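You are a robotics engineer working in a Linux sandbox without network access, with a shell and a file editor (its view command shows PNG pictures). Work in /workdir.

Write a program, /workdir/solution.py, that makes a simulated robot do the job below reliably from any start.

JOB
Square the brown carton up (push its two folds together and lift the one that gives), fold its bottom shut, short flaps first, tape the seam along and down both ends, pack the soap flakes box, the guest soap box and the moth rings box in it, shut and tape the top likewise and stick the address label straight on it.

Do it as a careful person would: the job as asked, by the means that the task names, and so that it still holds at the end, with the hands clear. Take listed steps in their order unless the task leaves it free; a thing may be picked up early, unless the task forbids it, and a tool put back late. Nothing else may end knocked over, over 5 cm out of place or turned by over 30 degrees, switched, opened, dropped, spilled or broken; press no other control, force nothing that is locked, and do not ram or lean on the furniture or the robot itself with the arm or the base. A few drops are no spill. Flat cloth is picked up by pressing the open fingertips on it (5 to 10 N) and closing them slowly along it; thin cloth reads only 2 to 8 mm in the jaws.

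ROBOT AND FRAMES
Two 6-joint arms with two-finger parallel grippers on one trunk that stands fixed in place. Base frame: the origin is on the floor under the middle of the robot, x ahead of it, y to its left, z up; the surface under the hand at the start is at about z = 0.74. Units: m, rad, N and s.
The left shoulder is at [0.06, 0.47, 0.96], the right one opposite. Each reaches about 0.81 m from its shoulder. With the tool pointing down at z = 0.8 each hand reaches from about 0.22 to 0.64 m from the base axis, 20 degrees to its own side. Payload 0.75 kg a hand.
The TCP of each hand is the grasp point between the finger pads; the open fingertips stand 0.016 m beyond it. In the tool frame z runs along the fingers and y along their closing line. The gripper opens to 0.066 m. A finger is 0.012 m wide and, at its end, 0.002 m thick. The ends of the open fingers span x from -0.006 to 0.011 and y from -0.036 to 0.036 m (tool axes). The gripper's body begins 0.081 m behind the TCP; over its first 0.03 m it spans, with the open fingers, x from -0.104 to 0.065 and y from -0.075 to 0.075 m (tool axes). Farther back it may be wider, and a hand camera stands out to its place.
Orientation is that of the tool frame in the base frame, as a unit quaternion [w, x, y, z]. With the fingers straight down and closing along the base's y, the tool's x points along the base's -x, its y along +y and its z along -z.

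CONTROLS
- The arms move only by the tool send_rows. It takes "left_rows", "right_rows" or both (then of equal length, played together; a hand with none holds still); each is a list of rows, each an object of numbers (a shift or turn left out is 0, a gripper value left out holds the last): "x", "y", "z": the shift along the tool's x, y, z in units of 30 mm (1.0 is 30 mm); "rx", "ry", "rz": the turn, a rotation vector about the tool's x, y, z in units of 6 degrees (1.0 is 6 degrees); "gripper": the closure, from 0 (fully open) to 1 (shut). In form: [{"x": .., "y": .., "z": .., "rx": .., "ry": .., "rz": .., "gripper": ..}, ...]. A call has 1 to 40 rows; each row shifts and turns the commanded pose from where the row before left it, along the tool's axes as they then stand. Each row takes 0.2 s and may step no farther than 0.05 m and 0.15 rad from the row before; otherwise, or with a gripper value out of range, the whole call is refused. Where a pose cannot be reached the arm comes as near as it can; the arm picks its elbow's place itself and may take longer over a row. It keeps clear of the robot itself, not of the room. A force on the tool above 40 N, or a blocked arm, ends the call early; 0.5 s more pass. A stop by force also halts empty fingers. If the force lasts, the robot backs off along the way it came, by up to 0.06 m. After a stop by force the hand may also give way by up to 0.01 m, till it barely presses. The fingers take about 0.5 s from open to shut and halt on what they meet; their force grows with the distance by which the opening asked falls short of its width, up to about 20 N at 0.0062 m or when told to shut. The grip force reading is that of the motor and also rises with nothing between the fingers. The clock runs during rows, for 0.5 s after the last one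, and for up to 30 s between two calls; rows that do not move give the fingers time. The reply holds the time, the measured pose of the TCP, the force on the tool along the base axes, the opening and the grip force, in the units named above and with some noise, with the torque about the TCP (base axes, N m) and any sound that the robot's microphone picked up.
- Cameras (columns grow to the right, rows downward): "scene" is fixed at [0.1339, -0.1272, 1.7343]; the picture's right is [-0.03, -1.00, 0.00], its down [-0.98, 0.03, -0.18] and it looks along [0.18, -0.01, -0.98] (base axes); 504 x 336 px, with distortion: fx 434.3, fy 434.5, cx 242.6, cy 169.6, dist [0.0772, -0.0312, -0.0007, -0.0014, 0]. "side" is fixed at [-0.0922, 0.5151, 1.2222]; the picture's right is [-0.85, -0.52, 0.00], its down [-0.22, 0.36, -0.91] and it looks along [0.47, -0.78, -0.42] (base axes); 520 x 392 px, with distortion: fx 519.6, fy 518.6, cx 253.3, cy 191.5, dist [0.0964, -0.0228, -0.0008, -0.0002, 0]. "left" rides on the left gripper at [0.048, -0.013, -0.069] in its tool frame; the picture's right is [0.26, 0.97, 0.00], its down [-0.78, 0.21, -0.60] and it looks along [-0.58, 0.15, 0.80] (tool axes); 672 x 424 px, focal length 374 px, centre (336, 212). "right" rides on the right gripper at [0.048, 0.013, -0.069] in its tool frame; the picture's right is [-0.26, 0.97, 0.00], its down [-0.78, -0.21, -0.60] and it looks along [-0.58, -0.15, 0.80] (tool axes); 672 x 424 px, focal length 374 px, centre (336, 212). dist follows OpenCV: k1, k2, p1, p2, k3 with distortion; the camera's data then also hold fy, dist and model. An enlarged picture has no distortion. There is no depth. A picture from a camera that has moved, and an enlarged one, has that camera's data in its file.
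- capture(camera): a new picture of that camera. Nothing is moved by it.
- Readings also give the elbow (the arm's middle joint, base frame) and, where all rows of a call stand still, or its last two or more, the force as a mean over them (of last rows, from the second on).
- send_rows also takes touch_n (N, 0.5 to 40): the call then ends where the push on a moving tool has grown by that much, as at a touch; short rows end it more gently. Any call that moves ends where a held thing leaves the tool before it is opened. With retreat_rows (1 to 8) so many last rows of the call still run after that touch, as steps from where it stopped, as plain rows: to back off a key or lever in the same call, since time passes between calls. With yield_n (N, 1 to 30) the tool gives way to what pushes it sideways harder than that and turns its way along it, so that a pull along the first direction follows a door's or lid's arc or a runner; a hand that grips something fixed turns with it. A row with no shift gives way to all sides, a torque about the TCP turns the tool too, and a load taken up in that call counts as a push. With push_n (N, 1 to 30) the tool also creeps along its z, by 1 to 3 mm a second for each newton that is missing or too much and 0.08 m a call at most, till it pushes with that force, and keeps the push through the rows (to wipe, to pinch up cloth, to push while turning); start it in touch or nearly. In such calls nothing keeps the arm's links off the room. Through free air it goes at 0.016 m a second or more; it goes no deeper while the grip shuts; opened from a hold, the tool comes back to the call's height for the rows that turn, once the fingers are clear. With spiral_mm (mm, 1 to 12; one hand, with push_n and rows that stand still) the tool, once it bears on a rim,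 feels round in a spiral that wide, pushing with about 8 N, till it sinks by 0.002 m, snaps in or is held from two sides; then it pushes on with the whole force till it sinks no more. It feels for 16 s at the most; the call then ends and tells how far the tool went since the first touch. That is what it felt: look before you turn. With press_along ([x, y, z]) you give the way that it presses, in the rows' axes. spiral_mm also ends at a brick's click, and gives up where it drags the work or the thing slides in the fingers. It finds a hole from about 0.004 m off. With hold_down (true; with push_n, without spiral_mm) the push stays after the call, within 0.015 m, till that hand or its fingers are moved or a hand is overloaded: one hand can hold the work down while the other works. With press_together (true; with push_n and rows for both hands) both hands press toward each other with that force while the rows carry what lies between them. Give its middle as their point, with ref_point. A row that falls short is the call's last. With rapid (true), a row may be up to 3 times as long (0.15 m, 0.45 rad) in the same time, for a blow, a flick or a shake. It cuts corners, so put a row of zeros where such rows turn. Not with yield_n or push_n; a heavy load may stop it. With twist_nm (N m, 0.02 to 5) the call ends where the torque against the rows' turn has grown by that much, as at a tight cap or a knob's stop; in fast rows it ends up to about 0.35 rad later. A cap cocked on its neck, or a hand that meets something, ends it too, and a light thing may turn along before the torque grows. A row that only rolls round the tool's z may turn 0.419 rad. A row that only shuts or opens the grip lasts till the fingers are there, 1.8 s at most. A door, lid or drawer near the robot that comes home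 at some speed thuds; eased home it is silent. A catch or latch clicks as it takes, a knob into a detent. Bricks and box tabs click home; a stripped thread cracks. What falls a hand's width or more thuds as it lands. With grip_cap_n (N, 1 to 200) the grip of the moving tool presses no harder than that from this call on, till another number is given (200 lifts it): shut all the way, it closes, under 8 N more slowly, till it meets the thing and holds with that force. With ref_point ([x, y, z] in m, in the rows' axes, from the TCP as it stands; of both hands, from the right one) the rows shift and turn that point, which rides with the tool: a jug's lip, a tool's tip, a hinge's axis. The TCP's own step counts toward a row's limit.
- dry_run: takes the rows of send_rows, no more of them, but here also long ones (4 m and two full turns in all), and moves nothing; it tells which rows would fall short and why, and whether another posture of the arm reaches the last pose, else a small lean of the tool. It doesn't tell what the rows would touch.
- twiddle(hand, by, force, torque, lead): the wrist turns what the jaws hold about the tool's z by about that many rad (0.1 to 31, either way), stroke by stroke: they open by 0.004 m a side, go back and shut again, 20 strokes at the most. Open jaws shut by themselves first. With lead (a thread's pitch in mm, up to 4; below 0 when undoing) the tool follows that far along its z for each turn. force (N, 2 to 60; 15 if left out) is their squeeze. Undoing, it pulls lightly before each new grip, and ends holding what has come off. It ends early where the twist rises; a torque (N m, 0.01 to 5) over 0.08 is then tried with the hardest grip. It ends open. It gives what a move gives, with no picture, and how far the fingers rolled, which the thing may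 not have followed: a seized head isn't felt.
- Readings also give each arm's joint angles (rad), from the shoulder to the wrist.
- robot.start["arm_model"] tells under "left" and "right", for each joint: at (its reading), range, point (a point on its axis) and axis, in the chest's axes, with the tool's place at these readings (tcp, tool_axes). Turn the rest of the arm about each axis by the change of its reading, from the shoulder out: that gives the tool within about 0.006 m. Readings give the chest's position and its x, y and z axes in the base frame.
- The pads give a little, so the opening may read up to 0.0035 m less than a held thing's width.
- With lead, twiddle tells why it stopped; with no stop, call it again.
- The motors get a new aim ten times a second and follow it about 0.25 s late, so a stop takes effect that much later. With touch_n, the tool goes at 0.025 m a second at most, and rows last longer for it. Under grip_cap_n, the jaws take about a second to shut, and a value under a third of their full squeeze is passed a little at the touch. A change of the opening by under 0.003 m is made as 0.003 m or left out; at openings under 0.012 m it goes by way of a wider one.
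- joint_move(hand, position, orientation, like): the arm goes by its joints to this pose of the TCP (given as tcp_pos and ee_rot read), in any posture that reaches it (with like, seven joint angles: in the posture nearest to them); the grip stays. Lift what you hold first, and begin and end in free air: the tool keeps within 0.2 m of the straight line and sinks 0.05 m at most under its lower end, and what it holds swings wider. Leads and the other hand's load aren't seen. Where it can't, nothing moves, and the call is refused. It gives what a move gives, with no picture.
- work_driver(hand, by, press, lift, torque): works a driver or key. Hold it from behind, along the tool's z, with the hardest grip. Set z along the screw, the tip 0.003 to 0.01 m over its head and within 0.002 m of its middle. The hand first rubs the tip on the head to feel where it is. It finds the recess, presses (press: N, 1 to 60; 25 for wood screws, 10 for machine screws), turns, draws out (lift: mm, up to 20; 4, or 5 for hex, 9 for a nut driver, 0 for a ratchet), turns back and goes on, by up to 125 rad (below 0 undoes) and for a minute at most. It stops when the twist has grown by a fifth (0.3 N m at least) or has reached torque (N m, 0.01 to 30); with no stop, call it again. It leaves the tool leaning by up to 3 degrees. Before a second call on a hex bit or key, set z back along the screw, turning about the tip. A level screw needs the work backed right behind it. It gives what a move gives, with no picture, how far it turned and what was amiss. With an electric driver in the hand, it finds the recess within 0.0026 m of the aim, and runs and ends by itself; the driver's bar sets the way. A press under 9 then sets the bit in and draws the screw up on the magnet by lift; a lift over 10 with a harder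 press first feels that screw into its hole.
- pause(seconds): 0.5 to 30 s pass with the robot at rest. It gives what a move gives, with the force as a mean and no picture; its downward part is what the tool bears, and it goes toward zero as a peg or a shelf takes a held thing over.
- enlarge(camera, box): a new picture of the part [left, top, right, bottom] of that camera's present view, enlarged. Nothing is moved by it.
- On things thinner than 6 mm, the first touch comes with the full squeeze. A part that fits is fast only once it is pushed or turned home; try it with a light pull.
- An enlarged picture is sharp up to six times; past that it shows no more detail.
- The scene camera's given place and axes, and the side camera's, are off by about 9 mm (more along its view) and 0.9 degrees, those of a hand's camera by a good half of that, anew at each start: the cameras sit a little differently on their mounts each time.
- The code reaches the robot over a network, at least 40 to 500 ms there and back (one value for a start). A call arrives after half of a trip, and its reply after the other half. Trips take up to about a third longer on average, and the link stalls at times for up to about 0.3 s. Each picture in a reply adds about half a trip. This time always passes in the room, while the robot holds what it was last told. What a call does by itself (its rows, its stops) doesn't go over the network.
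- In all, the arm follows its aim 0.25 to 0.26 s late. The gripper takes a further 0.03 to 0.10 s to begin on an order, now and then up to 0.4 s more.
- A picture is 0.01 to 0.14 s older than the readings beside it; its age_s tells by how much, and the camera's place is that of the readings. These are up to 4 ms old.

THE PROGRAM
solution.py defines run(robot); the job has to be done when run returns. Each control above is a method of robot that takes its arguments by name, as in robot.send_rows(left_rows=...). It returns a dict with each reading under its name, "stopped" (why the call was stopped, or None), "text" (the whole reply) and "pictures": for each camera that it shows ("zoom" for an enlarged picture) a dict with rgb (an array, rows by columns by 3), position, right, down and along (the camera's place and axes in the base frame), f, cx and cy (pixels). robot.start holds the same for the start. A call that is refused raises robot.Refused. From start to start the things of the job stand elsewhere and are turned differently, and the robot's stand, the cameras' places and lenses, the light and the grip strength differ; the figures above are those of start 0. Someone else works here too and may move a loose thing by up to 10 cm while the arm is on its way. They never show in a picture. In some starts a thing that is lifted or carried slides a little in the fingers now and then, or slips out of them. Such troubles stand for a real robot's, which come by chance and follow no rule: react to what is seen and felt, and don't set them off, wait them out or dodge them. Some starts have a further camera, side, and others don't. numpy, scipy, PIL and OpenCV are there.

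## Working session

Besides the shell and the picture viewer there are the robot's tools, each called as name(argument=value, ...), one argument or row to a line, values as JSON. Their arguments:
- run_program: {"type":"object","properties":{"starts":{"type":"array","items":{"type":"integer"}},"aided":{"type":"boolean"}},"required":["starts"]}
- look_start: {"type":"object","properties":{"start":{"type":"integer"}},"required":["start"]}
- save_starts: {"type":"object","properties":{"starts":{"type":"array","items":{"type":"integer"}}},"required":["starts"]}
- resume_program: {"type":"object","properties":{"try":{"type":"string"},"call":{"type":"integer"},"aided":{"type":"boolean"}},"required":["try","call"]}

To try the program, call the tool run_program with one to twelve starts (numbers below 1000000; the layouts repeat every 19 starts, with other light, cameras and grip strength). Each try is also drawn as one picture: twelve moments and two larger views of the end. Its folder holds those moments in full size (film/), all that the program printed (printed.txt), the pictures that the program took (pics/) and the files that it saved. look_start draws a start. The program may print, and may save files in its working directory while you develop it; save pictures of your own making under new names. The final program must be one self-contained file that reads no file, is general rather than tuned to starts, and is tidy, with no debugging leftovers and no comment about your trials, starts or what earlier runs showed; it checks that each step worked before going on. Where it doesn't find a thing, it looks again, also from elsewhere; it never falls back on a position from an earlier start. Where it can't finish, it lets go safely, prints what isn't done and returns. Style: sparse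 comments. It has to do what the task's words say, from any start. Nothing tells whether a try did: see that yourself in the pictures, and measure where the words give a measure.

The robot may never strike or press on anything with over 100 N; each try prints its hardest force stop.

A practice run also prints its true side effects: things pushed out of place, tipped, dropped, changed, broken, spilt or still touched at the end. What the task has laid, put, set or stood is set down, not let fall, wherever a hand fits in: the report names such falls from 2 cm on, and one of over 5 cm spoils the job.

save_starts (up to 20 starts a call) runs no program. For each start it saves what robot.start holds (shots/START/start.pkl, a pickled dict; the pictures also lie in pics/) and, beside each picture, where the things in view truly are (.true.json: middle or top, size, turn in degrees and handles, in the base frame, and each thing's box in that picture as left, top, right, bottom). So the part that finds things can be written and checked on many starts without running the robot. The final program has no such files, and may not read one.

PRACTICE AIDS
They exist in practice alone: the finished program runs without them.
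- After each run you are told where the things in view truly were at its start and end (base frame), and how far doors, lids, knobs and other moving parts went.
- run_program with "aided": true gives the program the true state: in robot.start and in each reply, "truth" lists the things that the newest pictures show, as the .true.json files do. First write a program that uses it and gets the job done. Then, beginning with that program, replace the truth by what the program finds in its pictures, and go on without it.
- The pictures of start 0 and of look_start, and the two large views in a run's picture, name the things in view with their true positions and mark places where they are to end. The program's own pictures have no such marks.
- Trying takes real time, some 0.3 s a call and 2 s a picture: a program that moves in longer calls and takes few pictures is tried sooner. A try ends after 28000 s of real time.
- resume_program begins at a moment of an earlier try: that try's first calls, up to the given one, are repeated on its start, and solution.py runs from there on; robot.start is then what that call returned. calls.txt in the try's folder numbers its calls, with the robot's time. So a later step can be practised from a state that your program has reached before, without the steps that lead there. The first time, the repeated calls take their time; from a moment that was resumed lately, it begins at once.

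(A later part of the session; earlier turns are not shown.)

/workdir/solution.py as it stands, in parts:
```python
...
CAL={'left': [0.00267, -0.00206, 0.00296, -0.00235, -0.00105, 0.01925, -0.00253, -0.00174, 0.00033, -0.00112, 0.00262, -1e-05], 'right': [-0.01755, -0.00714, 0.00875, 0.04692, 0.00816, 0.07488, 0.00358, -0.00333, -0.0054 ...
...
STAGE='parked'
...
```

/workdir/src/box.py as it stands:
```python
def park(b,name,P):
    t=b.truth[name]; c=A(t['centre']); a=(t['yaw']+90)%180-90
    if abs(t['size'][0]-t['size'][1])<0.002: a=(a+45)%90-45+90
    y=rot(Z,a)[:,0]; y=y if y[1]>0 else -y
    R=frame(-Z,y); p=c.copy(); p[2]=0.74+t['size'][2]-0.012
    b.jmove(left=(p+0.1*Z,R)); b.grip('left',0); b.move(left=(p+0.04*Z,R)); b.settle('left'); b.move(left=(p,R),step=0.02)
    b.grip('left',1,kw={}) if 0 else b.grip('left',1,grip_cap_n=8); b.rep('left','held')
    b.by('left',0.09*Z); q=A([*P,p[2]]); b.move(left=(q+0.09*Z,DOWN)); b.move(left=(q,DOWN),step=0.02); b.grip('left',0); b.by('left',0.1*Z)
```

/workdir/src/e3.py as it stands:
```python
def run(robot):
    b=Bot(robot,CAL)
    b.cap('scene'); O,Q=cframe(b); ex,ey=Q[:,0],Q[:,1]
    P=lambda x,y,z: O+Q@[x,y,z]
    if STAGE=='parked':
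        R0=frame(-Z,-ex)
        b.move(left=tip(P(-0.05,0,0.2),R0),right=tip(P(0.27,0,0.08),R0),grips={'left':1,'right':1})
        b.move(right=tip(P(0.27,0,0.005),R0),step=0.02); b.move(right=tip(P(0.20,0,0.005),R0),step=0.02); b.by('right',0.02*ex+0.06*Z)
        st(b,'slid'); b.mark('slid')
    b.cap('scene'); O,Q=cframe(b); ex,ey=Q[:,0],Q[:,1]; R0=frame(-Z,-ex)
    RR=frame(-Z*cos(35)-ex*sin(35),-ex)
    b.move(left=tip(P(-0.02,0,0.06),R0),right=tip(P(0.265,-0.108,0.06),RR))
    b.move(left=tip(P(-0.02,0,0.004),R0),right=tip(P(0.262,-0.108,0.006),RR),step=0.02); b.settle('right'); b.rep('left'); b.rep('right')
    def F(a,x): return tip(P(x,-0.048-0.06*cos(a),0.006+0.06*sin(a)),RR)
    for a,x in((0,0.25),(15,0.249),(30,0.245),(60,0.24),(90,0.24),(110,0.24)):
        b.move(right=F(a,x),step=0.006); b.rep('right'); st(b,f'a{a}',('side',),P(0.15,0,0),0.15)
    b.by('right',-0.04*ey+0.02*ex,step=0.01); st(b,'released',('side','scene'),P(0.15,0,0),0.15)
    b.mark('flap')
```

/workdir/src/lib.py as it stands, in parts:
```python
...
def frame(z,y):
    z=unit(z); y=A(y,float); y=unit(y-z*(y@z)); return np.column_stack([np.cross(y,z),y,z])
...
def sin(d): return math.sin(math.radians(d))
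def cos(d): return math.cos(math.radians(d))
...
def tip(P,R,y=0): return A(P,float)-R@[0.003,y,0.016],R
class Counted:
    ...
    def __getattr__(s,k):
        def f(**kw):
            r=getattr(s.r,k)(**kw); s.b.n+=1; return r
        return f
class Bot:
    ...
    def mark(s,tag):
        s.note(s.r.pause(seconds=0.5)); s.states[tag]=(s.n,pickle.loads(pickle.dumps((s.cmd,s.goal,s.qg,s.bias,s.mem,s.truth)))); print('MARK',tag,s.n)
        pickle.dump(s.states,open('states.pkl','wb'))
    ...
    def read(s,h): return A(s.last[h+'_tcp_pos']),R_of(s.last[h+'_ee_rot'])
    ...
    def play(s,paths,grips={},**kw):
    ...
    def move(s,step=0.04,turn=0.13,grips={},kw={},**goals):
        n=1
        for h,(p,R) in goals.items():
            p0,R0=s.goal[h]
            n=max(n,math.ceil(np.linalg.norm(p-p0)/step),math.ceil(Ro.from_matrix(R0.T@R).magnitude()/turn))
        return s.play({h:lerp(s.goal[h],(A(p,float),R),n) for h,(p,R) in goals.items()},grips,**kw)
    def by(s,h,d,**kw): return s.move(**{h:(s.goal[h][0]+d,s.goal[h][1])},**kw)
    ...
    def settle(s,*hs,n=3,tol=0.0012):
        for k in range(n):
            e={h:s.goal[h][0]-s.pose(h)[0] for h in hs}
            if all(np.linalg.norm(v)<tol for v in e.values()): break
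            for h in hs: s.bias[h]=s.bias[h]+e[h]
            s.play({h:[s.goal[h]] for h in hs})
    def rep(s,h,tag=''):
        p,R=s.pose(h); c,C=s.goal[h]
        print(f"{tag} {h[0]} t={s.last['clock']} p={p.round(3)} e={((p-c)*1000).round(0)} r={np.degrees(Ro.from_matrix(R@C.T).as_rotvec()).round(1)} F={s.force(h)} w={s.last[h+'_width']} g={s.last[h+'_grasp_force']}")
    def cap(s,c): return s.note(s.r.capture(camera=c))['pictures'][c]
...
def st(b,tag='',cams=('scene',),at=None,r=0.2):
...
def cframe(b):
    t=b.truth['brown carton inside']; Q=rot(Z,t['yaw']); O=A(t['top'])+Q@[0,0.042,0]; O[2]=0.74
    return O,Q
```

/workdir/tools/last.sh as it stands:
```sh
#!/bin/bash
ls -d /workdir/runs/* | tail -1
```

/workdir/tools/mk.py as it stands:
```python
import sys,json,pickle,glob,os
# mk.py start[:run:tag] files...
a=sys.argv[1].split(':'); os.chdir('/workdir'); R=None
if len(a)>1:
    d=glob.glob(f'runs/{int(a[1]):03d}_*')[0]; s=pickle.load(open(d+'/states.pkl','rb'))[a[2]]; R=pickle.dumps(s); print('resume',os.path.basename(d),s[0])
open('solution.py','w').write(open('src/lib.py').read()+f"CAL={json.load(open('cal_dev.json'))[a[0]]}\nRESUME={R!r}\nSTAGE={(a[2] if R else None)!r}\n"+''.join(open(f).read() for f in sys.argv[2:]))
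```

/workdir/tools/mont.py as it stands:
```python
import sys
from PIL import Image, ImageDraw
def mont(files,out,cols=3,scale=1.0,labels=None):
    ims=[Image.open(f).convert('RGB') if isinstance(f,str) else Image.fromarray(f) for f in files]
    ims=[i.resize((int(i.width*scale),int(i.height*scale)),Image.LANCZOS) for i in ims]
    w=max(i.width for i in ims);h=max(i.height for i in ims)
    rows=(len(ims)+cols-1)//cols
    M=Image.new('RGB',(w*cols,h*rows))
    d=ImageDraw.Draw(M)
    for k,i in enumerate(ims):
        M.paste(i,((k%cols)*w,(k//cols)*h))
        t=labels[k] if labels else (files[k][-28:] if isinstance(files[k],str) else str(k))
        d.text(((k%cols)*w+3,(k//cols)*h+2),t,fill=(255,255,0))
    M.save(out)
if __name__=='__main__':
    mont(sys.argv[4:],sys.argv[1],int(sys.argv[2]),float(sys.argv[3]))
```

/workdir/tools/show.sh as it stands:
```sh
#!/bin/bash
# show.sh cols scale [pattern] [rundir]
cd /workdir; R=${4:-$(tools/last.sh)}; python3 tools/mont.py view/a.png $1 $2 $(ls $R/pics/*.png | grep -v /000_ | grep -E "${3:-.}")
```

resume_program(
  try="013_start6",
  call=41,
  aided=true,
)

```text
start 6: the program ran to its end; ended at 97 s after 39 calls; force stops 0; side effects: parcel left is still touched; picture: runs/017_start6/film.png
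truly, at the start (base frame, m): brown carton middle [0.375, -0.055, 0.742], turned -94.0 degrees; soap flakes box middle [0.381, 0.119, 0.77], turned -148.0 degrees; brown carton inside top [0.333, -0.052, 0.818], turned -94.0 degrees; guest soap box middle [0.365, 0.24, 0.76], turned 172.0 degrees; moth rings box middle [0.243, 0.165, 0.771], turned -102.0 degrees; address label middle [0.513, 0.165, 0.815], turned -86.0 degrees; brown carton left wall middle [0.377, -0.025, 0.748], turned to 2.0 degrees (shut 90.0, open 0.0); brown carton left bottom flap middle [0.295, -0.02, 0.748], turned to 0.0 degrees (shut 90.0, open 0.0); brown carton front bottom flap middle [0.289, -0.05, 0.742], turned to 0.0 degrees (shut 90.0, open 0.0); brown carton back wall middle [0.366, -0.205, 0.751], turned to 178.0 degrees (shut 90.0, open 0.0); brown carton left top flap middle [0.46, -0.031, 0.748], turned to 0.0 degrees (shut 90.0, open 0.0); brown carton back bottom flap middle [0.279, -0.199, 0.751], turned to 0.0 degrees (shut 90.0, open 0.0); brown carton front top flap middle [0.462, -0.061, 0.742], turned to 0.0 degrees (shut 90.0, open 0.0); brown carton right wall middle [0.364, -0.235, 0.744], turned to 2.0 degrees (shut 90.0, open 0.0); brown carton back top flap middle [0.452, -0.211, 0.751], turned to 0.0 degrees (shut 90.0, open 0.0); brown carton right bottom flap middle [0.281, -0.229, 0.744], turned to -0.0 degrees (shut 90.0, open 0.0)
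truly, at the end (base frame, m): soap flakes box middle [0.36, 0.419, 0.77], turned -90.0 degrees; brown carton inside top [0.341, 0.005, 0.818], turned -95.0 degrees; guest soap box middle [0.362, 0.519, 0.76], turned 90.0 degrees; moth rings box middle [0.281, 0.448, 0.771], turned -90.0 degrees; address label middle [0.513, 0.165, 0.815], turned -86.0 degrees; brown carton left wall middle [0.385, 0.032, 0.748], turned to 2.0 degrees (shut 90.0, open 0.0); brown carton left top flap middle [0.467, 0.025, 0.748], turned to 0.0 degrees (shut 90.0, open 0.0); brown carton left bottom flap middle [0.303, 0.039, 0.748], turned to 0.0 degrees (shut 90.0, open 0.0); brown carton front top flap middle [0.469, -0.005, 0.742], turned to 0.0 degrees (shut 90.0, open 0.0); brown carton front bottom flap middle [0.296, 0.009, 0.742], turned to 0.0 degrees (shut 90.0, open 0.0); brown carton right bottom flap middle [0.286, -0.171, 0.744], turned to -0.1 degrees (shut 90.0, open 0.0); brown carton right wall middle [0.368, -0.178, 0.744], turned to 2.0 degrees (shut 90.0, open 0.0); brown carton back bottom flap middle [0.284, -0.14, 0.751], turned to -0.0 degrees (shut 90.0, open 0.0); brown carton back wall middle [0.37, -0.147, 0.751], turned to 178.0 degrees (shut 90.0, open 0.0); brown carton right top flap middle [0.45, -0.184, 0.744], turned to -0.0 degrees (shut 90.0, open 0.0); brown carton back top flap middle [0.456, -0.154, 0.751], turned to 0.0 degrees (shut 90.0, open 0.0)
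truly, parts that move: brown carton left wall turns from 90 (shut) to 0 (open) degrees: 2 at the start, 2 to 2 on the way, 2 at the end; brown carton left bottom flap turns from 90 (shut) to 0 (open) degrees: 0 at the start, 0 to 0 on the way, 0 at the end; brown carton front bottom flap turns from 90 (shut) to 0 (open) degrees: 0 at the start, 0 to 0 on the way, 0 at the end; brown carton back wall turns from 90 (shut) to 0 (open) degrees: 178 at the start, 178 to 178 on the way, 178 at the end; brown carton left top flap turns from 90 (shut) to 0 (open) degrees: 0 at the start, 0 to 0 on the way, 0 at the end; brown carton back bottom flap turns from 90 (shut) to 0 (open) degrees: 0 at the start, 0 to 0 on the way, -0 at the end; brown carton front top flap turns from 90 (shut) to 0 (open) degrees: 0 at the start, 0 to 0 on the way, 0 at the end; brown carton right wall turns from 90 (shut) to 0 (open) degrees: 2 at the start, 2 to 2 on the way, 2 at the end
slid | C None None None | in [0.34, 0.006, 0.818] -95.0 | BB=0.0 BT=0.0 FB=0.0 FT=0.0 LB=0.0 LT=0.0 RB=-0.0 RW=2.0
MARK slid 49
 l t=75.8 p=[0.384 0.021 0.767] e=[-3. -1.  7.] r=[-0.5 -0.4 -0.1] F=[-0.1 -2.1  8.6] w=0.0 g=23.8
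 r t=75.8 p=[ 0.256 -0.258  0.759] e=[ 2.  1. -0.] r=[ 0.7 -0.5 -0.1] F=[1.4 1.5 1.1] w=0.0 g=25.0
 r t=76.8 p=[ 0.253 -0.249  0.759] e=[-2. -2. -0.] r=[ 0.6 -0.1 -0. ] F=[-4.3 -5.8  4.2] w=0.0 g=24.1
a0 | C None None None | in [0.34, 0.006, 0.818] -95.0 | BB=0.0 BT=0.0 FB=0.0 FT=0.0 LB=0.0 LT=0.0 RB=-0.1 RT=-0.0 RW=2.0
 r t=79.5 p=[ 0.251 -0.248  0.768] e=[-6. -2. -7.] r=[0.3 1.2 0. ] F=[-2.1 -1.5 -4.9] w=0.0 g=25.1
a15 | C None None None | in [0.34, 0.006, 0.818] -95.0 | BB=-0.0 BT=0.0 FB=0.0 FT=0.0 LB=0.0 LT=0.0 RB=-0.1 RT=-0.0 RW=2.0
 r t=82.3 p=[ 0.257 -0.246  0.783] e=[-6. -3. -6.] r=[0.2 1.  0.2] F=[-1.8 -1.1 -4.4] w=0.0 g=25.3
a30 | C None None None | in [0.34, 0.006, 0.818] -95.0 | BB=-0.0 BT=0.0 FB=0.0 FT=0.0 LB=0.0 LT=0.0 RB=-0.1 RT=-0.0 RW=2.0
 r t=85.5 p=[ 0.279 -0.242  0.802] e=[-6. -2. -9.] r=[0.2 1.1 0.4] F=[-1.9  0.6 -4.2] w=0.0 g=25.5
a60 | C None None None | in [0.34, 0.006, 0.818] -95.0 | BB=-0.0 BT=0.0 FB=0.0 FT=0.0 LB=0.0 LT=0.0 RB=-0.1 RT=-0.0 RW=2.0
 r t=88.6 p=[ 0.312 -0.244  0.817] e=[-4. -2. -2.] r=[ 0.7  0.2 -0. ] F=[-4.1 -0.9  0.2] w=0.0 g=25.3
a90 | C None None None | in [0.34, 0.005, 0.818] -95.0 | BB=-0.0 BT=0.0 FB=0.0 FT=0.0 LB=0.0 LT=0.0 RB=-0.1 RT=-0.0 RW=2.0
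 r t=91.4 p=[ 0.332 -0.245  0.816] e=[-3. -1.  0.] r=[ 0.6 -0.2  0.1] F=[-6.1 -1.6  0.9] w=0.0 g=24.7
a110 | C None None None | in [0.34, 0.005, 0.818] -95.0 | BB=-0.0 BT=0.0 FB=0.0 FT=0.0 LB=0.0 LT=0.0 RB=-0.1 RT=-0.0 RW=2.0
released | C None None None | in [0.34, 0.005, 0.818] -95.0 | BB=-0.0 BT=0.0 FB=0.0 FT=0.0 LB=0.0 LT=0.0 RB=-0.1 RT=-0.0 RW=2.0
MARK flap 80
```

```bash
cd /workdir && sed -i 's/for a,x in((0,0.25),(15,0.249),(30,0.245),(60,0.24),(90,0.24),(110,0.24)):/for a,x in((0,0.242),(10,0.24),(20,0.238),(35,0.235),(60,0.235),(90,0.235),(110,0.235)):/; s/P(-0.02,0,0.004)/P(-0.02,0,-0.002)/' src/e3.py && python3 tools/mk.py 6:17:slid src/box.py src/e3.py
```

```text
resume 017_start6 49
```

resume_program(
  try="017_start6",
  call=49,
  aided=true,
)

```text
start 6: the program ran to its end; ended at 99 s after 34 calls; force stops 1, the hardest at 40 N; side effects: none; picture: runs/018_start6/film.png
truly, at the start (base frame, m): brown carton middle [0.375, -0.055, 0.742], turned -94.0 degrees; soap flakes box middle [0.381, 0.119, 0.77], turned -148.0 degrees; brown carton inside top [0.333, -0.052, 0.818], turned -94.0 degrees; guest soap box middle [0.365, 0.24, 0.76], turned 172.0 degrees; moth rings box middle [0.243, 0.165, 0.771], turned -102.0 degrees; address label middle [0.513, 0.165, 0.815], turned -86.0 degrees; brown carton left wall middle [0.377, -0.025, 0.748], turned to 2.0 degrees (shut 90.0, open 0.0); brown carton left bottom flap middle [0.295, -0.02, 0.748], turned to 0.0 degrees (shut 90.0, open 0.0); brown carton front bottom flap middle [0.289, -0.05, 0.742], turned to 0.0 degrees (shut 90.0, open 0.0); brown carton back wall middle [0.366, -0.205, 0.751], turned to 178.0 degrees (shut 90.0, open 0.0); brown carton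 left top flap middle [0.46, -0.031, 0.748], turned to 0.0 degrees (shut 90.0, open 0.0); brown carton back bottom flap middle [0.279, -0.199, 0.751], turned to 0.0 degrees (shut 90.0, open 0.0); brown carton front top flap middle [0.462, -0.061, 0.742], turned to 0.0 degrees (shut 90.0, open 0.0); brown carton right wall middle [0.364, -0.235, 0.744], turned to 2.0 degrees (shut 90.0, open 0.0); brown carton back top flap middle [0.452, -0.211, 0.751], turned to 0.0 degrees (shut 90.0, open 0.0); brown carton right bottom flap middle [0.281, -0.229, 0.744], turned to -0.0 degrees (shut 90.0, open 0.0)
truly, at the end (base frame, m): soap flakes box middle [0.36, 0.419, 0.77], turned -90.0 degrees; brown carton inside top [0.353, 0.0, 0.818], turned -89.0 degrees; guest soap box middle [0.362, 0.519, 0.76], turned 90.0 degrees; moth rings box middle [0.281, 0.448, 0.771], turned -90.0 degrees; address label middle [0.518, 0.183, 0.815], turned -91.0 degrees; brown carton left wall middle [0.395, 0.031, 0.748], turned to 2.0 degrees (shut 90.0, open 0.0); brown carton left bottom flap middle [0.313, 0.03, 0.748], turned to 0.0 degrees (shut 90.0, open 0.0); brown carton left top flap middle [0.478, 0.031, 0.749], turned to -0.5 degrees (shut 90.0, open 0.0); brown carton front bottom flap middle [0.309, -0.001, 0.742], turned to 0.1 degrees (shut 90.0, open 0.0); brown carton front top flap middle [0.482, 0.001, 0.742], turned to 0.3 degrees (shut 90.0, open 0.0); brown carton right bottom flap middle [0.315, -0.181, 0.744], turned to 0.0 degrees (shut 90.0, open 0.0); brown carton back bottom flap middle [0.311, -0.15, 0.751], turned to -0.3 degrees (shut 90.0, open 0.0); brown carton right wall middle [0.398, -0.18, 0.744], turned to 2.0 degrees (shut 90.0, open 0.0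); brown carton back wall middle [0.397, -0.149, 0.751], turned to 178.0 degrees (shut 90.0, open 0.0); brown carton back top flap middle [0.484, -0.148, 0.751], turned to 0.1 degrees (shut 90.0, open 0.0); brown carton right top flap middle [0.48, -0.179, 0.744], turned to -0.1 degrees (shut 90.0, open 0.0)
truly, parts that move: brown carton left wall turns from 90 (shut) to 0 (open) degrees: 2 at the start, 2 to 2 on the way, 2 at the end; brown carton left bottom flap turns from 90 (shut) to 0 (open) degrees: 0 at the start, 0 to 0 on the way, 0 at the end; brown carton front bottom flap turns from 90 (shut) to 0 (open) degrees: 0 at the start, 0 to 0.1 on the way, 0.1 at the end; brown carton back wall turns from 90 (shut) to 0 (open) degrees: 178 at the start, 178 to 178 on the way, 178 at the end; brown carton left top flap turns from 90 (shut) to 0 (open) degrees: 0 at the start, -0.5 to 0.5 on the way, -0.5 at the end; brown carton back bottom flap turns from 90 (shut) to 0 (open) degrees: 0 at the start, -7.6 to 0 on the way, -0.3 at the end; brown carton front top flap turns from 90 (shut) to 0 (open) degrees: 0 at the start, -0.2 to 0.3 on the way, 0.3 at the end; brown carton right wall turns from 90 (shut) to 0 (open) degrees: 2 at the start, 2 to 2 on the way, 2 at the end
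 l t=75.2 p=[0.384 0.02  0.766] e=[-2. -2. 12.] r=[-0.5 -0.4 -0.1] F=[-2.9  3.2 14.4] w=0.0 g=24.2
 r t=75.2 p=[ 0.254 -0.259  0.758] e=[ 0. -0. -1.] r=[ 0.5 -0.2  0.1] F=[-5.2 -0.5  2.4] w=0.0 g=25.2
 r t=76.7 p=[ 0.254 -0.244  0.757] e=[-1. -5. -3.] r=[-0.1  0.2 -0.1] F=[ -7.7 -12.4   5.5] w=0.0 g=25.3
a0 | C None None None | in [0.343, 0.008, 0.818] -96.0 | BB=-0.6 BT=0.0 FB=0.0 FT=0.0 LB=0.0 LT=0.0 RB=0.5 RT=-0.0 RW=2.0
 r t=79.3 p=[ 0.253 -0.243  0.759] e=[ -3.  -6. -10.] r=[-0.5  1.5 -0.5] F=[-0.3 -4.  -8.7] w=0.0 g=24.6
a10 | C None None None | in [0.344, 0.008, 0.819] -96.0 | BB=-2.9 BT=0.0 FB=0.0 FT=0.0 LB=0.0 LT=0.0 RB=3.2 RT=-0.0 RW=2.0
 r t=81.7 p=[ 0.253 -0.242  0.767] e=[ -6.  -7. -13.] r=[-0.8  2.1 -0.2] F=[ -3.   -7.  -10.5] w=0.0 g=24.9
a20 | C None None None | in [0.344, 0.009, 0.82] -96.0 | BB=-6.2 BT=0.0 FB=0.0 FT=0.0 LB=0.0 LT=0.0 RB=6.2 RT=-0.0 RW=2.0
 r t=84.2 p=[ 0.257 -0.243  0.778] e=[ -9. -10. -16.] r=[-1.4  2.5  0.1] F=[ -5.9 -10.8 -11.8] w=0.0 g=24.7
a35 | C None None None | in [0.346, 0.011, 0.823] -96.0 | BB=-7.0 BT=0.0 FB=0.0 FT=0.0 LB=0.0 LT=0.0 RB=7.0 RT=-0.0 RW=2.0
 r t=87.1 p=[ 0.276 -0.245  0.793] e=[-10. -11. -19.] r=[-1.9  2.4  0.7] F=[ -6.7 -10.3 -10. ] w=0.0 g=25.1
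a60 | C None None None | in [0.353, 0.015, 0.827] -93.0 | BB=-7.1 BT=0.0 FB=0.0 FT=0.0 LB=0.0 LT=0.0 RB=7.1 RT=-0.0 RW=2.0
 r t=90.2 p=[ 0.3   -0.251  0.803] e=[-15. -14. -16.] r=[-1.6  1.9  2.1] F=[-23.  -27.8   0. ] w=0.0 g=24.3
a90 | C None None None | in [0.361, 0.014, 0.83] -89.0 | BB=-7.5 BT=0.0 FB=0.0 FT=-0.1 LB=0.0 LT=0.3 RB=7.5 RW=2.0
 r t=93.0 p=[ 0.325 -0.252  0.804] e=[-11. -13. -11.] r=[-1.4  0.9  1.7] F=[-21.4 -27.3   3. ] w=0.0 g=24.6
a110 | C None None None | in [0.369, 0.017, 0.83] -86.0 | BB=-7.6 BT=0.0 FB=0.0 FT=-0.2 LB=0.0 LT=0.5 RB=7.6 RT=-0.0 RW=2.0
STOP stopped in row 5 (left hand): the force on the tool passed its limit at 40 N (the readings
released | C None None None | in [0.353, 0.0, 0.818] -89.0 | BB=-0.3 BT=0.1 FB=0.1 FT=0.3 LB=0.0 LT=-0.5 RB=0.0 RT=-0.1 RW=2.0
MARK flap 83
```

```bash
cd /workdir && tools/show.sh 3 0.7 zoom
```

```text
(no output)
```

View /workdir/view/a.png

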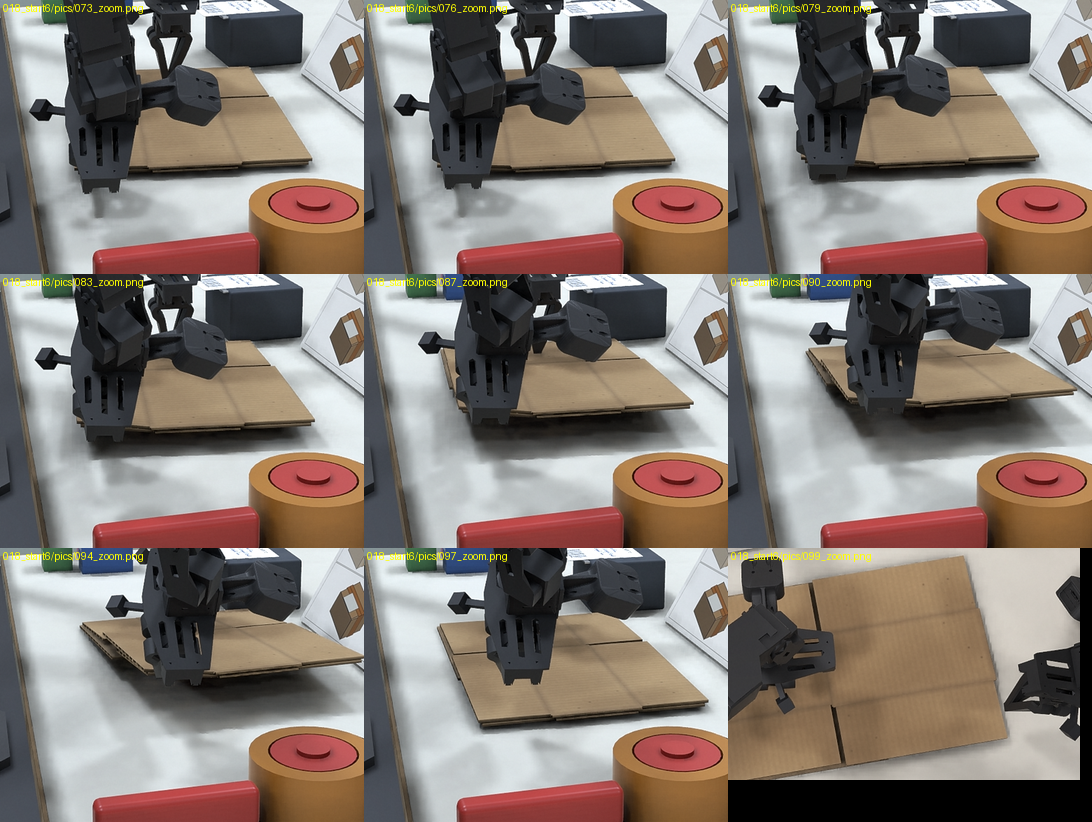

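```bash
cd /workdir && cat > src/e3.py <<'EOF'
def run(robot):
    b=Bot(robot,CAL)
    b.cap('scene'); O,Q=cframe(b); ex,ey=Q[:,0],Q[:,1]; R0=frame(-Z,-ex)
    P=lambda x,y,z: O+Q@[x,y,z]
    RR=frame(-Z*cos(30)-ex*sin(30),-ex)
    b.move(left=tip(P(0.025,-0.113,0.06),R0),right=tip(P(0.265,-0.11,0.06),RR))
    b.move(left=tip(P(0.025,-0.113,0.02),R0),right=tip(P(0.262,-0.11,0.015),RR),step=0.02); b.settle('left','right')
    b.move(left=tip(P(0.025,-0.113,-0.012),R0),right=tip(P(0.262,-0.11,0.003),RR),step=0.01); b.rep('left'); b.rep('right')
    def F(t,sq=0.012): return tip(P(0.108+0.15*cos(t)-sq,-0.11,0.15*sin(t)-0.002),RR)
    th=2
    b.move(right=F(2),step=0.005)
    for t in (8,15,25,35):
        b.play({'right':[F(a) for a in np.linspace(th,t,5)[1:]]}); th=t; b.rep('left'); b.rep('right'); st(b,f'th{t}',('side',),P(0.1,-0.05,0.02),0.17)
    b.mark('t35')
    b.by('right',0.04*ex,step=0.01); st(b,'released',('side',),P(0.1,-0.05,0.02),0.17)
    b.by('left',-0.02*ey+0.08*Z,step=0.02); st(b,'released',('side','scene'),P(0.1,-0.05,0.02),0.17)
EOF
python3 tools/mk.py 6:17:slid src/box.py src/e3.py
```

```text
resume 017_start6 49
```

resume_program(
  try="017_start6",
  call=49,
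  aided=true,
)

```text
start 6: the program ran to its end; ended at 97 s after 30 calls; force stops 1, the hardest at 43 N; side effects: none; picture: runs/019_start6/film.png
truly, at the start (base frame, m): brown carton middle [0.375, -0.055, 0.742], turned -94.0 degrees; soap flakes box middle [0.381, 0.119, 0.77], turned -148.0 degrees; brown carton inside top [0.333, -0.052, 0.818], turned -94.0 degrees; guest soap box middle [0.365, 0.24, 0.76], turned 172.0 degrees; moth rings box middle [0.243, 0.165, 0.771], turned -102.0 degrees; address label middle [0.513, 0.165, 0.815], turned -86.0 degrees; brown carton left wall middle [0.377, -0.025, 0.748], turned to 2.0 degrees (shut 90.0, open 0.0); brown carton left bottom flap middle [0.295, -0.02, 0.748], turned to 0.0 degrees (shut 90.0, open 0.0); brown carton front bottom flap middle [0.289, -0.05, 0.742], turned to 0.0 degrees (shut 90.0, open 0.0); brown carton back wall middle [0.366, -0.205, 0.751], turned to 178.0 degrees (shut 90.0, open 0.0); brown carton left top flap middle [0.46, -0.031, 0.748], turned to 0.0 degrees (shut 90.0, open 0.0); brown carton back bottom flap middle [0.279, -0.199, 0.751], turned to 0.0 degrees (shut 90.0, open 0.0); brown carton front top flap middle [0.462, -0.061, 0.742], turned to 0.0 degrees (shut 90.0, open 0.0); brown carton right wall middle [0.364, -0.235, 0.744], turned to 2.0 degrees (shut 90.0, open 0.0); brown carton back top flap middle [0.452, -0.211, 0.751], turned to 0.0 degrees (shut 90.0, open 0.0); brown carton right bottom flap middle [0.281, -0.229, 0.744], turned to -0.0 degrees (shut 90.0, open 0.0)
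truly, at the end (base frame, m): brown carton middle [0.387, 0.002, 0.742], turned -94.0 degrees; soap flakes box middle [0.36, 0.419, 0.77], turned -90.0 degrees; brown carton inside top [0.345, 0.005, 0.819], turned -94.0 degrees; guest soap box middle [0.362, 0.519, 0.76], turned 90.0 degrees; moth rings box middle [0.281, 0.448, 0.771], turned -90.0 degrees; address label middle [0.513, 0.165, 0.815], turned -86.0 degrees; brown carton left bottom flap middle [0.307, 0.038, 0.748], turned to 0.4 degrees (shut 90.0, open 0.0); brown carton right bottom flap middle [0.291, -0.171, 0.745], turned to 1.0 degrees (shut 90.0, open 0.0); brown carton back bottom flap middle [0.289, -0.141, 0.755], turned to -6.0 degrees (shut 90.0, open 0.0); brown carton left wall middle [0.389, 0.032, 0.748], turned to 2.0 degrees (shut 90.0, open 0.0); brown carton right wall middle [0.373, -0.178, 0.744], turned to 2.0 degrees (shut 90.0, open 0.0); brown carton back wall middle [0.375, -0.147, 0.751], turned to 178.0 degrees (shut 90.0, open 0.0); brown carton right top flap middle [0.455, -0.184, 0.745], turned to 0.6 degrees (shut 90.0, open 0.0); brown carton left top flap middle [0.471, 0.026, 0.749], turned to -0.5 degrees (shut 90.0, open 0.0); brown carton front top flap middle [0.473, -0.005, 0.742], turned to 1.0 degrees (shut 90.0, open 0.0); brown carton back top flap middle [0.461, -0.154, 0.751], turned to -0.2 degrees (shut 90.0, open 0.0)
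truly, parts that move: brown carton left wall turns from 90 (shut) to 0 (open) degrees: 2 at the start, 2 to 2 on the way, 2 at the end; brown carton left bottom flap turns from 90 (shut) to 0 (open) degrees: 0 at the start, 0 to 2.9 on the way, 0.4 at the end; brown carton front bottom flap turns from 90 (shut) to 0 (open) degrees: 0 at the start, -2.5 to 0 on the way, -0 at the end; brown carton back wall turns from 90 (shut) to 0 (open) degrees: 178 at the start, 178 to 178 on the way, 178 at the end; brown carton left top flap turns from 90 (shut) to 0 (open) degrees: 0 at the start, -0.5 to 0 on the way, -0.5 at the end; brown carton back bottom flap turns from 90 (shut) to 0 (open) degrees: 0 at the start, -14.7 to 0.5 on the way, -6 at the end; brown carton front top flap turns from 90 (shut) to 0 (open) degrees: 0 at the start, 0 to 1 on the way, 1 at the end; brown carton right wall turns from 90 (shut) to 0 (open) degrees: 2 at the start, 2 to 2 on the way, 2 at the end
 l t=77.1 p=[ 0.272 -0.017  0.767] e=[ 2. -4. 23.] r=[-1.5 -0.9  0. ] F=[-7.7 15.9 26.8] w=0.0 g=23.9
 r t=77.1 p=[ 0.251 -0.259  0.764] e=[-1. -2.  7.] r=[ 0.8 -0.9 -0.2] F=[ 0.  -1.3  3.6] w=0.0 g=24.7
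 l t=80.0 p=[ 0.273 -0.017  0.767] e=[ 2. -4. 23.] r=[-1.5 -0.9 -0.1] F=[-8.5 19.6 30. ] w=0.0 g=24.0
 r t=80.0 p=[ 0.245 -0.252  0.767] e=[ -8. -12.  -6.] r=[-0.9  1.2 -0.5] F=[ 2.9 -7.7 -8.3] w=0.0 g=25.0
th8 | C None None None | in [0.343, -0.001, 0.819] -95.0 | BB=-4.8 BT=0.0 FB=-0.3 FT=0.1 LB=0.8 LT=0.0 RB=1.0 RT=0.0 RW=2.0
 l t=82.9 p=[ 0.273 -0.017  0.767] e=[ 3. -4. 23.] r=[-1.5 -0.9 -0.1] F=[-9.3 20.1 32.2] w=0.0 g=23.9
 r t=82.9 p=[ 0.245 -0.252  0.782] e=[ -8. -16.  -8.] r=[-1.2  1.4 -0.9] F=[  4.6 -11.  -11.5] w=0.0 g=25.2
th15 | C None None None | in [0.344, -0.001, 0.82] -95.0 | BB=-14.7 BT=-0.2 FB=-2.5 FT=0.7 LB=2.9 LT=-0.2 RB=1.0 RT=0.6 RW=2.0
STOP stopped in row 4 (left hand): the force on the tool passed its limit at 43 N (the readings
 l t=85.6 p=[ 0.274 -0.017  0.768] e=[ 4. -4. 24.] r=[-1.6 -1.2  0. ] F=[ 2.9 -6.5 -0.1] w=0.0 g=0.2
 r t=85.6 p=[ 0.249 -0.251  0.796] e=[0. 0. 0.] r=[0. 0. 0.] F=[ 1.1 -0.1  1.9] w=0.0 g=24.9
th25 | C None None None | in [0.345, 0.005, 0.819] -94.0 | BB=-6.0 BT=-0.2 FB=-0.0 FT=1.0 LB=0.4 LT=-0.5 RB=1.0 RT=0.6 RW=2.0
 l t=88.4 p=[ 0.274 -0.017  0.768] e=[ 4. -4. 24.] r=[-1.6 -1.3 -0.1] F=[ 3.9 -5.4  1.8] w=0.0 g=0.0
 r t=88.4 p=[ 0.249 -0.22   0.827] e=[ -7.  -5. -11.] r=[-1.3  1.8 -0.1] F=[-1.3 -1.1 -4.4] w=0.0 g=25.2
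th35 | C None None None | in [0.345, 0.005, 0.819] -94.0 | BB=-6.0 BT=-0.2 FB=-0.0 FT=1.0 LB=0.4 LT=-0.5 RB=1.0 RT=0.6 RW=2.0
MARK t35 71
released | C None None None | in [0.345, 0.005, 0.819] -94.0 | BB=-6.0 BT=-0.2 FB=-0.0 FT=1.0 LB=0.4 LT=-0.5 RB=1.0 RT=0.6 RW=2.0
released | C [0.387, 0.002, 0.742] -94.0 0 | in [0.345, 0.005, 0.819] -94.0 | BB=-6.0 BT=-0.2 FT=1.0 LB=0.4 LT=-0.5 RB=1.0 RT=0.6 RW=2.0
```

```bash
cd /workdir && tools/show.sh 3 0.7 zoom
```

```text
(no output)
```

View /workdir/view/a.png

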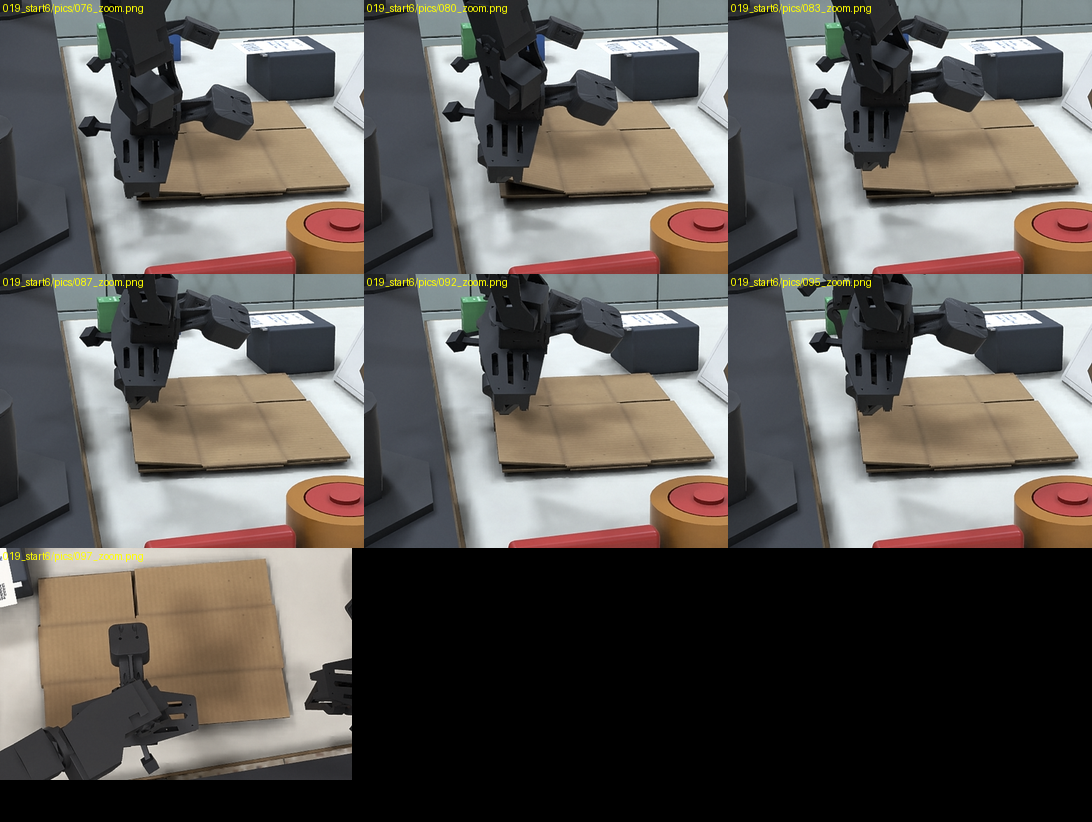

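```bash
cd /workdir && cat > src/e3.py <<'EOF'
def run(robot):
    b=Bot(robot,CAL)
    b.cap('scene'); O,Q=cframe(b); ex,ey=Q[:,0],Q[:,1]
    P=lambda x,y,z: O+Q@[x,y,z]
    look_=lambda t,c=('side',): st(b,t,c,P(0.1,-0.05,0.04),0.17)
    if STAGE=='slid':
        RL=frame(-Z*cos(25)+ex*sin(25),-ex); RR=frame(-Z*cos(14)+ey*sin(14),-ey)
        def F(y,z): return tip(P(0.21,y,z),RR,0.033)
        b.move(left=tip(P(0.09,0,0.06),RL),right=F(-0.135,0.06),grips={'right':0})
        b.move(left=tip(P(0.09,0,0.02),RL),right=F(-0.135,0.015),step=0.02); b.settle('left','right')
        b.move(left=tip(P(0.09,0,-0.003),RL),right=F(-0.133,0.003),step=0.01); b.rep('left'); b.rep('right')
        def G(a):
            r=np.interp(a,[0,30,60,100],[0.068,0.064,0.058,0.055]); return F(-0.05-r*cos(a),0.003+r*sin(a)+np.interp(a,[0,40,90],[0,0,0.008]))
        b.move(right=G(0),step=0.005); b.rep('right'); th=0
        for t in (10,20,40,70,100):
            b.play({'right':[G(a) for a in np.linspace(th,t,5)[1:]]}); th=t; b.rep('right'); look_(f'a{t}')
        b.by('right',-0.025*ey,step=0.01); look_('back'); b.move(right=(b.goal['right'][0]+0.06*Z,RR),left=(b.goal['left'][0]+0.12*Z,RL)); look_('free',('side','scene'))
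        b.mark('flap')
EOF
python3 tools/mk.py 6:17:slid src/box.py src/e3.py
```

```text
resume 017_start6 49
```

resume_program(
  try="017_start6",
  call=49,
  aided=true,
)

```text
start 6: the program ran to its end; ended at 101 s after 33 calls; force stops 0; side effects: none; picture: runs/020_start6/film.png
truly, at the start (base frame, m): brown carton middle [0.375, -0.055, 0.742], turned -94.0 degrees; soap flakes box middle [0.381, 0.119, 0.77], turned -148.0 degrees; brown carton inside top [0.333, -0.052, 0.818], turned -94.0 degrees; guest soap box middle [0.365, 0.24, 0.76], turned 172.0 degrees; moth rings box middle [0.243, 0.165, 0.771], turned -102.0 degrees; address label middle [0.513, 0.165, 0.815], turned -86.0 degrees; brown carton left wall middle [0.377, -0.025, 0.748], turned to 2.0 degrees (shut 90.0, open 0.0); brown carton left bottom flap middle [0.295, -0.02, 0.748], turned to 0.0 degrees (shut 90.0, open 0.0); brown carton front bottom flap middle [0.289, -0.05, 0.742], turned to 0.0 degrees (shut 90.0, open 0.0); brown carton back wall middle [0.366, -0.205, 0.751], turned to 178.0 degrees (shut 90.0, open 0.0); brown carton left top flap middle [0.46, -0.031, 0.748], turned to 0.0 degrees (shut 90.0, open 0.0); brown carton back bottom flap middle [0.279, -0.199, 0.751], turned to 0.0 degrees (shut 90.0, open 0.0); brown carton front top flap middle [0.462, -0.061, 0.742], turned to 0.0 degrees (shut 90.0, open 0.0); brown carton right wall middle [0.364, -0.235, 0.744], turned to 2.0 degrees (shut 90.0, open 0.0); brown carton back top flap middle [0.452, -0.211, 0.751], turned to 0.0 degrees (shut 90.0, open 0.0); brown carton right bottom flap middle [0.281, -0.229, 0.744], turned to -0.0 degrees (shut 90.0, open 0.0)
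truly, at the end (base frame, m): brown carton middle [0.382, 0.003, 0.742], turned -95.0 degrees; soap flakes box middle [0.36, 0.419, 0.77], turned -90.0 degrees; brown carton inside top [0.34, 0.006, 0.818], turned -95.0 degrees; guest soap box middle [0.362, 0.519, 0.76], turned 90.0 degrees; moth rings box middle [0.281, 0.448, 0.771], turned -90.0 degrees; address label middle [0.513, 0.165, 0.815], turned -86.0 degrees; brown carton back wall middle [0.37, -0.146, 0.751], turned to 178.0 degrees (shut 90.0, open 0.0); brown carton right wall middle [0.367, -0.177, 0.744], turned to 2.0 degrees (shut 90.0, open 0.0); brown carton back top flap middle [0.456, -0.153, 0.751], turned to 0.0 degrees (shut 90.0, open 0.0); brown carton back bottom flap middle [0.284, -0.14, 0.751], turned to 0.0 degrees (shut 90.0, open 0.0); brown carton left wall middle [0.384, 0.033, 0.748], turned to 2.0 degrees (shut 90.0, open 0.0); brown carton right bottom flap middle [0.285, -0.17, 0.744], turned to -0.0 degrees (shut 90.0, open 0.0); brown carton front top flap middle [0.468, -0.004, 0.742], turned to 0.0 degrees (shut 90.0, open 0.0); brown carton front bottom flap middle [0.295, 0.01, 0.742], turned to 0.0 degrees (shut 90.0, open 0.0); brown carton right top flap middle [0.449, -0.183, 0.744], turned to -0.0 degrees (shut 90.0, open 0.0); brown carton left top flap middle [0.466, 0.026, 0.748], turned to 0.0 degrees (shut 90.0, open 0.0)
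truly, parts that move: brown carton left wall turns from 90 (shut) to 0 (open) degrees: 2 at the start, 2 to 2 on the way, 2 at the end; brown carton left bottom flap turns from 90 (shut) to 0 (open) degrees: 0 at the start, 0 to 0 on the way, 0 at the end; brown carton front bottom flap turns from 90 (shut) to 0 (open) degrees: 0 at the start, 0 to 0 on the way, 0 at the end; brown carton back wall turns from 90 (shut) to 0 (open) degrees: 178 at the start, 178 to 178 on the way, 178 at the end; brown carton left top flap turns from 90 (shut) to 0 (open) degrees: 0 at the start, 0 to 0 on the way, 0 at the end; brown carton back bottom flap turns from 90 (shut) to 0 (open) degrees: 0 at the start, 0 to 0 on the way, 0 at the end; brown carton front top flap turns from 90 (shut) to 0 (open) degrees: 0 at the start, 0 to 0 on the way, 0 at the end; brown carton right wall turns from 90 (shut) to 0 (open) degrees: 2 at the start, 2 to 2 on the way, 2 at the end
 l t=78.1 p=[ 0.378 -0.081  0.769] e=[ 0.  0. 17.] r=[ 0.3 -0.2 -0.2] F=[-6.7  8.5  1.9] w=0.0 g=24.0
 r t=78.1 p=[ 0.26  -0.19   0.786] e=[ 0.  5. 20.] r=[ 0.8 -0.5 -0. ] F=[0.5 1.8 2.4] w=0.066 g=0.0
 r t=79.6 p=[ 0.271 -0.196  0.784] e=[-4.  1. 18.] r=[ 0.4 -0.2  0. ] F=[-3.4 -4.8  1.7] w=0.066 g=0.1
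 r t=81.2 p=[ 0.271 -0.199  0.786] e=[-6. -3.  7.] r=[-0.7  0.6  0.1] F=[-0.8 -0.8 -5.1] w=0.066 g=0.0
a10 | C None None None | in [0.34, 0.006, 0.818] -95.0 | BB=0.0 BT=0.0 FB=0.0 FT=0.0 LB=0.0 LT=0.0 RB=-0.0 RT=-0.0 RW=2.0
 r t=84.2 p=[ 0.275 -0.199  0.796] e=[-6. -3.  7.] r=[-0.8  0.6  0.3] F=[-1.  -2.4 -5.2] w=0.066 g=0.1
a20 | C None None None | in [0.34, 0.006, 0.818] -95.0 | BB=0.0 BT=0.0 FB=0.0 FT=0.0 LB=0.0 LT=0.0 RB=-0.0 RT=-0.0 RW=2.0
 r t=86.9 p=[ 0.289 -0.201  0.813] e=[-6. -3.  6.] r=[-0.9  0.5  0.3] F=[-2.3 -1.4 -5.2] w=0.066 g=0.0
a40 | C None None None | in [0.34, 0.005, 0.818] -95.0 | BB=0.0 BT=0.0 FB=0.0 FT=0.0 LB=0.0 LT=0.0 RB=-0.0 RT=-0.0 RW=2.0
 r t=89.7 p=[ 0.315 -0.202  0.832] e=[-7. -1.  6.] r=[-0.8  0.6  0.2] F=[-1.2 -1.4 -3.9] w=0.066 g=0.1
a70 | C None None None | in [0.34, 0.005, 0.818] -95.0 | BB=0.0 BT=0.0 FB=0.0 FT=0.0 LB=0.0 LT=0.0 RB=-0.0 RT=-0.0 RW=2.0
 r t=92.7 p=[ 0.347 -0.202  0.846] e=[-4.  0. 17.] r=[ 0.6 -0.2  0.2] F=[-4.9 -5.7  0.5] w=0.066 g=0.1
a100 | C None None None | in [0.34, 0.005, 0.818] -95.0 | BB=0.0 BT=0.0 FB=0.0 FT=0.0 LB=0.0 LT=0.0 RB=-0.0 RT=-0.0 RW=2.0
back | C None None None | in [0.34, 0.005, 0.818] -95.0 | BB=0.0 BT=0.0 FB=0.0 FT=0.0 LB=0.0 LT=0.0 RB=-0.0 RT=-0.0 RW=2.0
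free | C [0.382, 0.003, 0.742] -95.0 0 | in [0.34, 0.006, 0.818] -95.0 | BB=0.0 BT=0.0 FB=0.0 FT=0.0 LT=0.0 RB=-0.0 RT=-0.0 RW=2.0
MARK flap 82
```

```bash
cd /workdir && tools/show.sh 4 0.6 zoom
```

```text
(no output)
```

View /workdir/view/a.png

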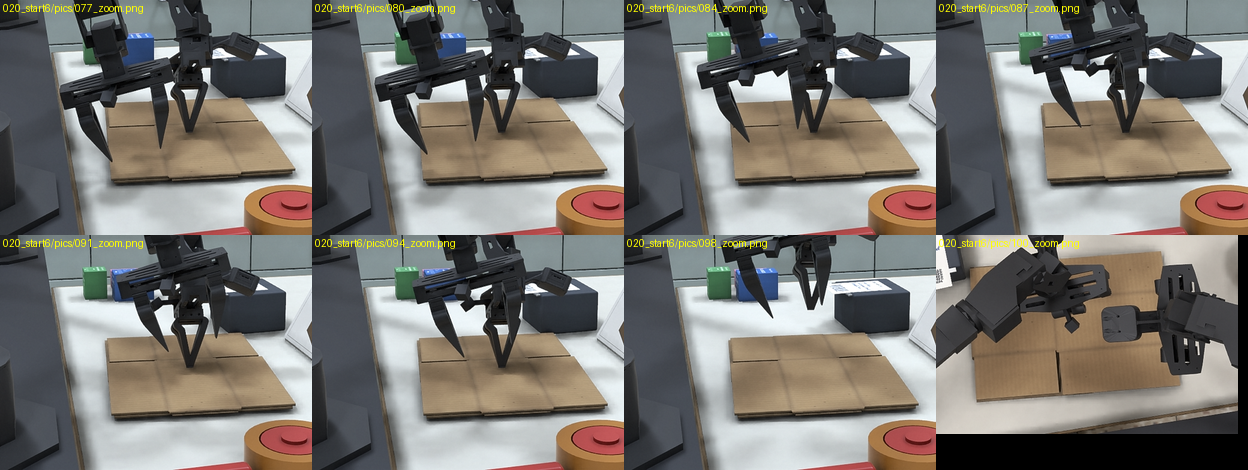

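```bash
cd /workdir && python3 - <<'EOF'
s=open('src/lib.py').read()
s=s.replace("r=getattr(s.r,k)(**kw); s.b.n+=1; return r","r=getattr(s.r,k)(**kw); s.b.n+=1; open('texts.txt','a').write(f'--- {s.b.n} {k}\\n'+r['text']+'\\n'); return r")
open('src/lib.py','w').write(s)
EOF
python3 tools/mk.py 6:17:slid src/box.py src/e3.py
```

```text
resume 017_start6 49
```

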